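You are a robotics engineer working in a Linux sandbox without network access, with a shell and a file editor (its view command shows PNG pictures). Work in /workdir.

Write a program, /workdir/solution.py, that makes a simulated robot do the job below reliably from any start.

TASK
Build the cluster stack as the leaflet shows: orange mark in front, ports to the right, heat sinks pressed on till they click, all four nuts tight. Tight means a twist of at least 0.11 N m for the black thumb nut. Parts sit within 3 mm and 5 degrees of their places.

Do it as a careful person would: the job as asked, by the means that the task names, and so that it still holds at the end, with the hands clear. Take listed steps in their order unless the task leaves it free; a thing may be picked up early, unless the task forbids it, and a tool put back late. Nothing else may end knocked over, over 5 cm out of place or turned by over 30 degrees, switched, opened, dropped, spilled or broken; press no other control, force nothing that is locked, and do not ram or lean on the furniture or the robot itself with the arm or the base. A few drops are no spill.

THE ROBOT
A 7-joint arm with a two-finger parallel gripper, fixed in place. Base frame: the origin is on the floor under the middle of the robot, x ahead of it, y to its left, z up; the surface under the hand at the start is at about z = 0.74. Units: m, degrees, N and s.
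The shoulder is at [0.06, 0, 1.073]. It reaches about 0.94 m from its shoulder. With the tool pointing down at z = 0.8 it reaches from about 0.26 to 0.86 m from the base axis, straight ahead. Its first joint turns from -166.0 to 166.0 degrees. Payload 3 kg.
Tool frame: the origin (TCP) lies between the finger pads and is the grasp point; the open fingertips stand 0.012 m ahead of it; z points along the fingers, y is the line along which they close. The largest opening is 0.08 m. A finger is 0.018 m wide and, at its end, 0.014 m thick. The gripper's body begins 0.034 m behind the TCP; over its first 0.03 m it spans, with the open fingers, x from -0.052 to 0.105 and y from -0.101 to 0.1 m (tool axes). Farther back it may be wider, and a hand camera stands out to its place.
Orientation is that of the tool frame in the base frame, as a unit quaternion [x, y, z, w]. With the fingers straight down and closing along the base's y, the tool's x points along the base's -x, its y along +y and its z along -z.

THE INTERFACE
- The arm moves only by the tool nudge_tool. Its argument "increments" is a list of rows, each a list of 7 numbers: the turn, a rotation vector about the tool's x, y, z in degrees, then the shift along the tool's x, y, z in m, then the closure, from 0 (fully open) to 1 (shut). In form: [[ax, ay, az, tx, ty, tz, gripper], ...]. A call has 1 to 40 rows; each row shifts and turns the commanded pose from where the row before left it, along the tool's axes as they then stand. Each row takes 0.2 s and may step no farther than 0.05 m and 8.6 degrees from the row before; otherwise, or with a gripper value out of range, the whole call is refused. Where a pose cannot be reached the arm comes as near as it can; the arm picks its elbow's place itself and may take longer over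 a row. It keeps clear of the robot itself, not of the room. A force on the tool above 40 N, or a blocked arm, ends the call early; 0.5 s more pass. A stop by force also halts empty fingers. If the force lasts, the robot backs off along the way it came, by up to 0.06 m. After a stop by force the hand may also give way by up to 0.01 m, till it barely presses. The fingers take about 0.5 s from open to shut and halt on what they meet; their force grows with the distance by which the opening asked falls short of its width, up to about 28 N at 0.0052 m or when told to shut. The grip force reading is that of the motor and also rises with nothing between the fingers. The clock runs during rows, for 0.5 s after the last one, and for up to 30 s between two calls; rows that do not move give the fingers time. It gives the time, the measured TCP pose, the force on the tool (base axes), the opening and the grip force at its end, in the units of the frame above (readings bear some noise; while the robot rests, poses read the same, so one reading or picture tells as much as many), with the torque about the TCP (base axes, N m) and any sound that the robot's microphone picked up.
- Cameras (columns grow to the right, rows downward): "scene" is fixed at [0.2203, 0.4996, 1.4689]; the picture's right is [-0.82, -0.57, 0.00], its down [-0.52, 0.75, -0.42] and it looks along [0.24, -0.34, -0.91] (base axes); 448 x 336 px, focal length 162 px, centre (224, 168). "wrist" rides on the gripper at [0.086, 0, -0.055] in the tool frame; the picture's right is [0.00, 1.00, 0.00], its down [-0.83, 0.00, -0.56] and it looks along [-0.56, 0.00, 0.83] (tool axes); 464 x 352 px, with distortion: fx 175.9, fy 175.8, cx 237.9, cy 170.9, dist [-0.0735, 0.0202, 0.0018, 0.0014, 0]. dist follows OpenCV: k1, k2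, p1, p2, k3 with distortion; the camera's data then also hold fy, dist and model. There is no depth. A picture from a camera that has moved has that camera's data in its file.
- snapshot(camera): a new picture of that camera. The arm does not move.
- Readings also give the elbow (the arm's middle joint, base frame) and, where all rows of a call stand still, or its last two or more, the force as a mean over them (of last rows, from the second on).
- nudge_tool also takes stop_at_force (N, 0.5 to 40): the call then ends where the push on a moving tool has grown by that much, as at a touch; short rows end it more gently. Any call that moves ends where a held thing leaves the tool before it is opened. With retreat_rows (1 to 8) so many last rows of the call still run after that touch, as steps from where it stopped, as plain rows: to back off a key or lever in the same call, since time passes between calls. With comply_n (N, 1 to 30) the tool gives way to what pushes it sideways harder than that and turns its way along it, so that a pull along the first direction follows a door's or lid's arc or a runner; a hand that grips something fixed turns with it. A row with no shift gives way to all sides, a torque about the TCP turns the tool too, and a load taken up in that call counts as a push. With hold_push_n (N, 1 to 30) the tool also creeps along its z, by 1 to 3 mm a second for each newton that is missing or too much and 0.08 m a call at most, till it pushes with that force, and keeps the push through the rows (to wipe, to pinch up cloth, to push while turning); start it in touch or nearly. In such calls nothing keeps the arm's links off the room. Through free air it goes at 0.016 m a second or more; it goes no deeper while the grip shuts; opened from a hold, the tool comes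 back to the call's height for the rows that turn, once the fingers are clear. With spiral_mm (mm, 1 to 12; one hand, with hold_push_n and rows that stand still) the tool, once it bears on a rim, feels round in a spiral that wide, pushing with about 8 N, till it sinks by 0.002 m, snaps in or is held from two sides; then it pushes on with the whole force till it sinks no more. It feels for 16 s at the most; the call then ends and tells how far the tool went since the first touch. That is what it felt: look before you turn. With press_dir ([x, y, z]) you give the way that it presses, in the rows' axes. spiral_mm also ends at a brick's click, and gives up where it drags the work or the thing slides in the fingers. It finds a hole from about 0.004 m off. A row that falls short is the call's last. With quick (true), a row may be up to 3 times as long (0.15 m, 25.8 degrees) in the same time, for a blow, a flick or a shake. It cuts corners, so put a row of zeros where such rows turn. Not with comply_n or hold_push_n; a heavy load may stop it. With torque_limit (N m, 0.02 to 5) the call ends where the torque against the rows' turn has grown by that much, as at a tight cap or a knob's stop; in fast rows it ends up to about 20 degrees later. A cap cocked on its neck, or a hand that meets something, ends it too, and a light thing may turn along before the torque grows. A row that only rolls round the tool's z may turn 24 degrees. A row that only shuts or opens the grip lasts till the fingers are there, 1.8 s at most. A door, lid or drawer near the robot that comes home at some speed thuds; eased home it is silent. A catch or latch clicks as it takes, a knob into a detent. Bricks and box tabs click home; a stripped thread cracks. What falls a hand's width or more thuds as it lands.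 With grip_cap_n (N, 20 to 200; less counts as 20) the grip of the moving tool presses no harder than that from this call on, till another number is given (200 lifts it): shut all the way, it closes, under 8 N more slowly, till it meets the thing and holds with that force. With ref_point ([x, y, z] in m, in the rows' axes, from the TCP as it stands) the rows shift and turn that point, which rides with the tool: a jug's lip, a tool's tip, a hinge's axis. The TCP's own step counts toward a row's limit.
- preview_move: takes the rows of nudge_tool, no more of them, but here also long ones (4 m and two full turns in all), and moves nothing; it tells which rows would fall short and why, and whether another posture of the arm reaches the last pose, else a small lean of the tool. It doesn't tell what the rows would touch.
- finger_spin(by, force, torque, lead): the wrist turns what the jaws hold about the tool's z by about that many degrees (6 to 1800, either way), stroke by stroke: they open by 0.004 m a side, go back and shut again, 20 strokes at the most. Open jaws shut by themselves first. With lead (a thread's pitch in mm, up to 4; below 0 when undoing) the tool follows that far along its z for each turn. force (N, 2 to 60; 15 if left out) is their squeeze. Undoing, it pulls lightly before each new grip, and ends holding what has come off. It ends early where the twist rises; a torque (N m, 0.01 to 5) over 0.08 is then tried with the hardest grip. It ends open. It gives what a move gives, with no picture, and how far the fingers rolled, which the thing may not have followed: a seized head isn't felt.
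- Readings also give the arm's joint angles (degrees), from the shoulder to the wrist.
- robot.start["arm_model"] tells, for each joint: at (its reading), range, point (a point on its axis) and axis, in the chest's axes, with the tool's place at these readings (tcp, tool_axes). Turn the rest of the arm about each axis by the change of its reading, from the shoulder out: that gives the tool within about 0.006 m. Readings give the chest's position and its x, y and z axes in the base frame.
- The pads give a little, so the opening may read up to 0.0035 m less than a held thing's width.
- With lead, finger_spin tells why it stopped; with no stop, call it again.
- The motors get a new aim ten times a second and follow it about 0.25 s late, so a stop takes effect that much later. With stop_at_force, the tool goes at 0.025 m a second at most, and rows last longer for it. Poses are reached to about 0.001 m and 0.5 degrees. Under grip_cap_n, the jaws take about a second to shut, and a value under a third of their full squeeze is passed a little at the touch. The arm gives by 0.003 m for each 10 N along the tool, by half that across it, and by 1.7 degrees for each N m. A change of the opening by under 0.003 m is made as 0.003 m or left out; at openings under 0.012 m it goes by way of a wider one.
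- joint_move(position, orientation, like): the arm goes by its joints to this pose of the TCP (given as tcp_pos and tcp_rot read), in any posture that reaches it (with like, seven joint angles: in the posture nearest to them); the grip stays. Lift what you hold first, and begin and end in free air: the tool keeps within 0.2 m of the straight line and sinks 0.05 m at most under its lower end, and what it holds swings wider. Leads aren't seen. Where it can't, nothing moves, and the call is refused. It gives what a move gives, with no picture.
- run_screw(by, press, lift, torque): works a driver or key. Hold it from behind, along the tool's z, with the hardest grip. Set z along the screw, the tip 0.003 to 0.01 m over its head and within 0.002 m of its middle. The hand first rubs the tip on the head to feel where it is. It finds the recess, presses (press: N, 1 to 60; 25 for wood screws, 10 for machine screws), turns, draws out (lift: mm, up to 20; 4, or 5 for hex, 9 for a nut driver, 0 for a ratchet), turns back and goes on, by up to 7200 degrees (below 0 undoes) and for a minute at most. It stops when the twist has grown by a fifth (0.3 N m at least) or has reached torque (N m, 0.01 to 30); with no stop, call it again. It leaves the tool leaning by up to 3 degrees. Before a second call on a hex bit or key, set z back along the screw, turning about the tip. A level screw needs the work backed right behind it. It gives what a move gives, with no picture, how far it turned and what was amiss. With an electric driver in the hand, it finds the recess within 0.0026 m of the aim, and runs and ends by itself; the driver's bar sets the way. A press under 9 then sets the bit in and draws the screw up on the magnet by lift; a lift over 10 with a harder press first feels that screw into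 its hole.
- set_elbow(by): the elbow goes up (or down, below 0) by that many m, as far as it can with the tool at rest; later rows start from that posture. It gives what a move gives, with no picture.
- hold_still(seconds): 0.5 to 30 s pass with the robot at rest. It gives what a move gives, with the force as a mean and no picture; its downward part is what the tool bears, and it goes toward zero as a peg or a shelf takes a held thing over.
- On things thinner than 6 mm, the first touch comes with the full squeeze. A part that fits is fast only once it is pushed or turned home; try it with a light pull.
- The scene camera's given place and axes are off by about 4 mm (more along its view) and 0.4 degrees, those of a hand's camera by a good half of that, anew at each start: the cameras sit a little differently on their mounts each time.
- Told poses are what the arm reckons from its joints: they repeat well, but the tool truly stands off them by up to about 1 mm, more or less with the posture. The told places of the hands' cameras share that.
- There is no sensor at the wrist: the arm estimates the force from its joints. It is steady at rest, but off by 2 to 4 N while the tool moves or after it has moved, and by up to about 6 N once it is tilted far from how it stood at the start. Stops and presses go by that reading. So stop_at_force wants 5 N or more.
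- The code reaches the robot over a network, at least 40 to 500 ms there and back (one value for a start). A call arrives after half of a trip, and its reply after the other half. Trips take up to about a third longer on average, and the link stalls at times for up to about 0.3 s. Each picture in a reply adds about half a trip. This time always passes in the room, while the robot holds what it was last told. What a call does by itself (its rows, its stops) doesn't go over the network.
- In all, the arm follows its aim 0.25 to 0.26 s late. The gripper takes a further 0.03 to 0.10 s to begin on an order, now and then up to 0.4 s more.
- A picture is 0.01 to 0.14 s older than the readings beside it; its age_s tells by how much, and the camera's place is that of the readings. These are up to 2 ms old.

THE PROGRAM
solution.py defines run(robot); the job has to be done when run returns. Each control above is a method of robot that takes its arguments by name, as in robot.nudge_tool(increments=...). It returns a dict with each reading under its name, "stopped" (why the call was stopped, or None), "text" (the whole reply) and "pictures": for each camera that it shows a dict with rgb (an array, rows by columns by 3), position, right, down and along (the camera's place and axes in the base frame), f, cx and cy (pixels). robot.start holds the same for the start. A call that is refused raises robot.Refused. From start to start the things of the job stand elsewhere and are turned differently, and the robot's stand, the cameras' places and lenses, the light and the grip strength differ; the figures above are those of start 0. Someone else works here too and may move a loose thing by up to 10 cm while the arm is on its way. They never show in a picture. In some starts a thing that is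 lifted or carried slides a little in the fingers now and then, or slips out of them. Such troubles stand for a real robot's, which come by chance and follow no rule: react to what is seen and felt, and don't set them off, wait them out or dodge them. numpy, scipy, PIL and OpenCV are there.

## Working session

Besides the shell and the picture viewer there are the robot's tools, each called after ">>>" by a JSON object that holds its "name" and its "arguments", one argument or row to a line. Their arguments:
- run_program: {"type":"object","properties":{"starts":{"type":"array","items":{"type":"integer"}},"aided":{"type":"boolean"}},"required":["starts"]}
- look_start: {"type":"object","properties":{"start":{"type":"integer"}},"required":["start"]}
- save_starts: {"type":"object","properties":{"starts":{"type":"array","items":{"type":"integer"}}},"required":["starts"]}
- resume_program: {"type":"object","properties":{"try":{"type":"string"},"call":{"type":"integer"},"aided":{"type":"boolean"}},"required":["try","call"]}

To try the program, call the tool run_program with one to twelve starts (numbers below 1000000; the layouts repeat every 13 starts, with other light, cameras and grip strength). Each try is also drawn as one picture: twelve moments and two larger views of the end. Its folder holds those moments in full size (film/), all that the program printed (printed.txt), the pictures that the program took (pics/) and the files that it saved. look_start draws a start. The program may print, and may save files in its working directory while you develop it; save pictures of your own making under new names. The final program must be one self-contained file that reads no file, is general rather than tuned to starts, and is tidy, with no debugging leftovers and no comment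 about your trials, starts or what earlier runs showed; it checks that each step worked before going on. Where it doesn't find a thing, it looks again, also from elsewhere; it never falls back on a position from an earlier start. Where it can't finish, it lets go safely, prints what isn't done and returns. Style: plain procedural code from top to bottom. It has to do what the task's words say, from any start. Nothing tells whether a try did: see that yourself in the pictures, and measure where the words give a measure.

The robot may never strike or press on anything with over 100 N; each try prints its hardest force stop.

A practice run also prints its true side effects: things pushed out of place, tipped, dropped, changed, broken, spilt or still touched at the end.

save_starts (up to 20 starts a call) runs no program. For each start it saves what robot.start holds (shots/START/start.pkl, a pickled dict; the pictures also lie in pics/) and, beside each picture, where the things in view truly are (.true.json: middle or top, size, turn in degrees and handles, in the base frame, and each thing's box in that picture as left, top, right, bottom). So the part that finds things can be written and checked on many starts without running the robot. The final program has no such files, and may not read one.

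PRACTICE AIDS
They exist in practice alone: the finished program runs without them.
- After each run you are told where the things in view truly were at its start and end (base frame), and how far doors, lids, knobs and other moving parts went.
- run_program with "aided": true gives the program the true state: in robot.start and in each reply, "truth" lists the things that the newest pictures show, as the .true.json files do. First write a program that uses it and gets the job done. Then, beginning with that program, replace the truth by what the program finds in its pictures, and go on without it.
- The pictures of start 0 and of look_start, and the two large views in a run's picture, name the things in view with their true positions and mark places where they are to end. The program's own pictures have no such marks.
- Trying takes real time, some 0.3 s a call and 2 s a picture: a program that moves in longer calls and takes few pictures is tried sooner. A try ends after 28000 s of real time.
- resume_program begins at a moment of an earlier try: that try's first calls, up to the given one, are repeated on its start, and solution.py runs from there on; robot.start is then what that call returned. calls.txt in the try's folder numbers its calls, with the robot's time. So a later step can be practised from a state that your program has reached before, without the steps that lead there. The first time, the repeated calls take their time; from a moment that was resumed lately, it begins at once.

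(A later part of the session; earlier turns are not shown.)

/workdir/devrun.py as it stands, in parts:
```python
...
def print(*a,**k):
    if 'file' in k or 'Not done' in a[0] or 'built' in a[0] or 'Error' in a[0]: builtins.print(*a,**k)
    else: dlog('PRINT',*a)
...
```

>>> {"name": "resume_program", "arguments": {
  "try": "040_start239",
  "call": 192
}}

```text
start 239: the program ran to its end; ended at 352 s after 0 calls; force stops 0; side effects: stack sink0 is still touched; picture: runs/042_start239/film.png
truly, at the start (base frame, m): cluster base middle [0.667, 0.281, 0.781], turned 37.0 degrees; green node board middle [0.757, 0.132, 0.755], turned 38.0 degrees; white spacer middle [0.468, 0.517, 0.751], turned -49.0 degrees; white spacer middle [0.347, 0.424, 0.751], turned 99.0 degrees; white spacer middle [0.459, 0.327, 0.751], turned 4.0 degrees; white spacer middle [0.586, 0.398, 0.751], turned -152.0 degrees; blue node board middle [0.725, 0.453, 0.765], turned -50.0 degrees; white spacer middle [0.596, 0.214, 0.751], turned -4.0 degrees; white spacer middle [0.536, 0.485, 0.751], turned 145.0 degrees; white spacer middle [0.474, 0.405, 0.751], turned -1.0 degrees; white spacer middle [0.583, 0.331, 0.751], turned 39.0 degrees; vented cover middle [0.808, 0.355, 0.758], turned -50.0 degrees; clip-on heat sink middle [0.755, 0.24, 0.747], turned -34.0 degrees; clip-on heat sink middle [0.852, 0.216, 0.747], turned -72.0 degrees; black thumb nut middle [0.681, 0.176, 0.745], turned -45.0 degrees; black thumb nut middle [0.612, 0.171, 0.745], turned -25.0 degrees
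truly, at the end (base frame, m): cluster base middle [0.667, 0.281, 0.781], turned 37.0 degrees; green node board middle [0.667, 0.281, 0.771], turned 38.0 degrees; white spacer middle [0.468, 0.517, 0.751], turned -49.0 degrees; white spacer middle [0.459, 0.327, 0.751], turned 4.0 degrees; white spacer middle [0.586, 0.398, 0.751], turned -152.0 degrees; blue node board middle [0.725, 0.453, 0.765], turned -50.0 degrees; white spacer middle [0.536, 0.485, 0.751], turned 145.0 degrees; white spacer middle [0.583, 0.331, 0.751], turned 39.0 degrees; vented cover middle [0.6, 0.506, 0.742], turned 130.0 degrees; clip-on heat sink middle [0.495, 0.386, 0.788], turned -99.0 degrees; grey tray middle [0.385, 0.64, 0.752], turned -45.0 degrees; board rest middle [0.808, 0.355, 0.748], turned -50.0 degrees; cluster leaflet middle [0.924, 0.495, 0.873], turned -43.0 degrees
None
t: 352.3
tcp_pos: [0.4922, 0.3806, 0.7969]
tcp_rot: [0.941, -0.119, 0.202, -0.242]
ft_force: [-0.1, -0.9, -1.4]
ft_torque: [0.31, -0.08, -0.1]
width: 0.0264
grip_force: 36.0
joint angles: [63.4, 40.3, -28.9, 134.3, -30.2, -33.0, -87.3]
elbow: [0.2123, 0.214, 1.2671]
joints allow a turn about the tool's z of: [280.0, -120.0]
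chest position: [-0.0001, 0.0001, 1.073]
chest axes: [[1.0, 0.0001, 0.0], [-0.0001, 1.0, 0.0], [0.0, 0.0, 1.0]]
```

```bash
cd /workdir && cp final_040.py solution.py && cmp solution.py runs/040_start247/solution.py && echo restored
```

```text
restored
```

```bash
cd /workdir && cat > solution.py <<'E'
def run(robot):
    print(robot.start["stopped"])
    print(robot.start["text"][:900])
E
```

```text
(no output)
```

>>> {"name": "resume_program", "arguments": {
  "try": "040_start239",
  "call": 193
}}

```text
start 239: the program ran to its end; ended at 354 s after 0 calls; force stops 0; side effects: stack sink0 is still touched; picture: runs/043_start239/film.png
truly, at the start (base frame, m): cluster base middle [0.667, 0.281, 0.781], turned 37.0 degrees; green node board middle [0.757, 0.132, 0.755], turned 38.0 degrees; white spacer middle [0.468, 0.517, 0.751], turned -49.0 degrees; white spacer middle [0.347, 0.424, 0.751], turned 99.0 degrees; white spacer middle [0.459, 0.327, 0.751], turned 4.0 degrees; white spacer middle [0.586, 0.398, 0.751], turned -152.0 degrees; blue node board middle [0.725, 0.453, 0.765], turned -50.0 degrees; white spacer middle [0.596, 0.214, 0.751], turned -4.0 degrees; white spacer middle [0.536, 0.485, 0.751], turned 145.0 degrees; white spacer middle [0.474, 0.405, 0.751], turned -1.0 degrees; white spacer middle [0.583, 0.331, 0.751], turned 39.0 degrees; vented cover middle [0.808, 0.355, 0.758], turned -50.0 degrees; clip-on heat sink middle [0.755, 0.24, 0.747], turned -34.0 degrees; clip-on heat sink middle [0.852, 0.216, 0.747], turned -72.0 degrees; black thumb nut middle [0.681, 0.176, 0.745], turned -45.0 degrees; black thumb nut middle [0.612, 0.171, 0.745], turned -25.0 degrees
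truly, at the end (base frame, m): cluster base middle [0.667, 0.281, 0.781], turned 37.0 degrees; green node board middle [0.667, 0.281, 0.771], turned 38.0 degrees; white spacer middle [0.468, 0.517, 0.751], turned -49.0 degrees; white spacer middle [0.459, 0.327, 0.751], turned 4.0 degrees; white spacer middle [0.586, 0.398, 0.751], turned -152.0 degrees; blue node board middle [0.725, 0.453, 0.765], turned -50.0 degrees; white spacer middle [0.536, 0.485, 0.751], turned 145.0 degrees; white spacer middle [0.474, 0.405, 0.751], turned -1.0 degrees; white spacer middle [0.583, 0.331, 0.751], turned 39.0 degrees; vented cover middle [0.6, 0.506, 0.742], turned 130.0 degrees; clip-on heat sink middle [0.483, 0.402, 0.797], turned -84.0 degrees; grey tray middle [0.385, 0.64, 0.752], turned -45.0 degrees; board rest middle [0.808, 0.355, 0.748], turned -50.0 degrees; cluster leaflet middle [0.924, 0.495, 0.873], turned -43.0 degrees
None
t: 353.6
tcp_pos: [0.4797, 0.3963, 0.8059]
tcp_rot: [0.941, -0.008, 0.239, -0.238]
ft_force: [0.7, -0.3, 0.5]
ft_torque: [0.17, 0.03, 0.02]
width: 0.0264
grip_force: 36.0
joint angles: [41.2, 35.7, 2.0, 137.7, -0.1, -32.7, -136.5]
elbow: [0.2473, 0.168, 1.2821]
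out of reach, approached as far as the arm can: row 3 (row 3: joint 6 at its end (1 is at the shoulder); short by 0.008 m and 6.0 degrees)
joints allow a turn about the tool's z of: [270.0, -90.0]
chest position: [-0.0001, -0.0, 1.073]
chest axes: [[1.0, 0.0, 0.0], [0.0, 1.0, 0.0], [0.0, 0.0, 1.0]]
```

```bash
cd /workdir && cp final_040.py solution.py && cmp solution.py runs/040_start247/solution.py && echo restored && python3 -c "import solution" && wc -l solution.py && grep -nE "open\(|pickle|truth|imwrite|imread|import |print\(|sleep" solution.py; echo; grep -nE "#" solution.py | grep -v -- "-----"; echo; grep -niE "\b(trial|debug|todo|layout|run [0-9]|start [0-9])" solution.py; python3 - <<'E'
import ast,re
src=open('/workdir/solution.py').read(); t=ast.parse(src)
names=[n.name for n in t.body if isinstance(n,ast.FunctionDef)]
print('unused:',[n for n in names if len(re.findall(r'\b%s\b'%n,src))<2])
E
```

```text
restored
2067 solution.py
7:import itertools
9:import cv2
10:import numpy as np
11:from scipy.spatial import cKDTree
12:from scipy.spatial.transform import Rotation
2021:            print(f"{name}: {mishap}")
2067:    print("Not done: " + ", ".join(undone) if undone else "The stack is built and its nuts are tight.")

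14:# Lengths are in mm and angles in degrees. A pose is a 4 x 4 matrix in the robot's base frame.
17:S = {}  # what the robot knows: its own state, the camera's calibration and the map of things
284:# Every part has its origin in the middle of its underside.
288:KNURL = 8.55  # the radius of a nut's outline
750:        mark = np.maximum(orange, ramp(warm, 0.03, 0.06) * ramp(light / round_about, 1.15, 1.4))  # glare bleaches it
829:# For each kind: how many there are, the height and cell of its plan view, the turns to try, the least score.
928:# A way to lie is: the colour that shows, the part's turn, the corners of what has that colour, and a model to fit.
989:SURE = {True: (0.5, 0.6), False: (1.12, 1.3)}  # by whether it is flat: the least score of a find, and of a sure one
1079:        if max(patterns) < 0.22:  # On its face, a board stands highest at the end that has the ports.
1167:# Ways to grip a part: the point that comes between the pads, how far ahead of the TCP it may lie, the turns of the
1168:# hand, the part's width there, and what that way costs.
1257:    if kind == "cover" and grip[0, 3] < -35:  # Too little of it is in the picture to measure it.
1523:# How far a held part is likely to be off, along and about the tool's axes.

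unused: ['run']
```

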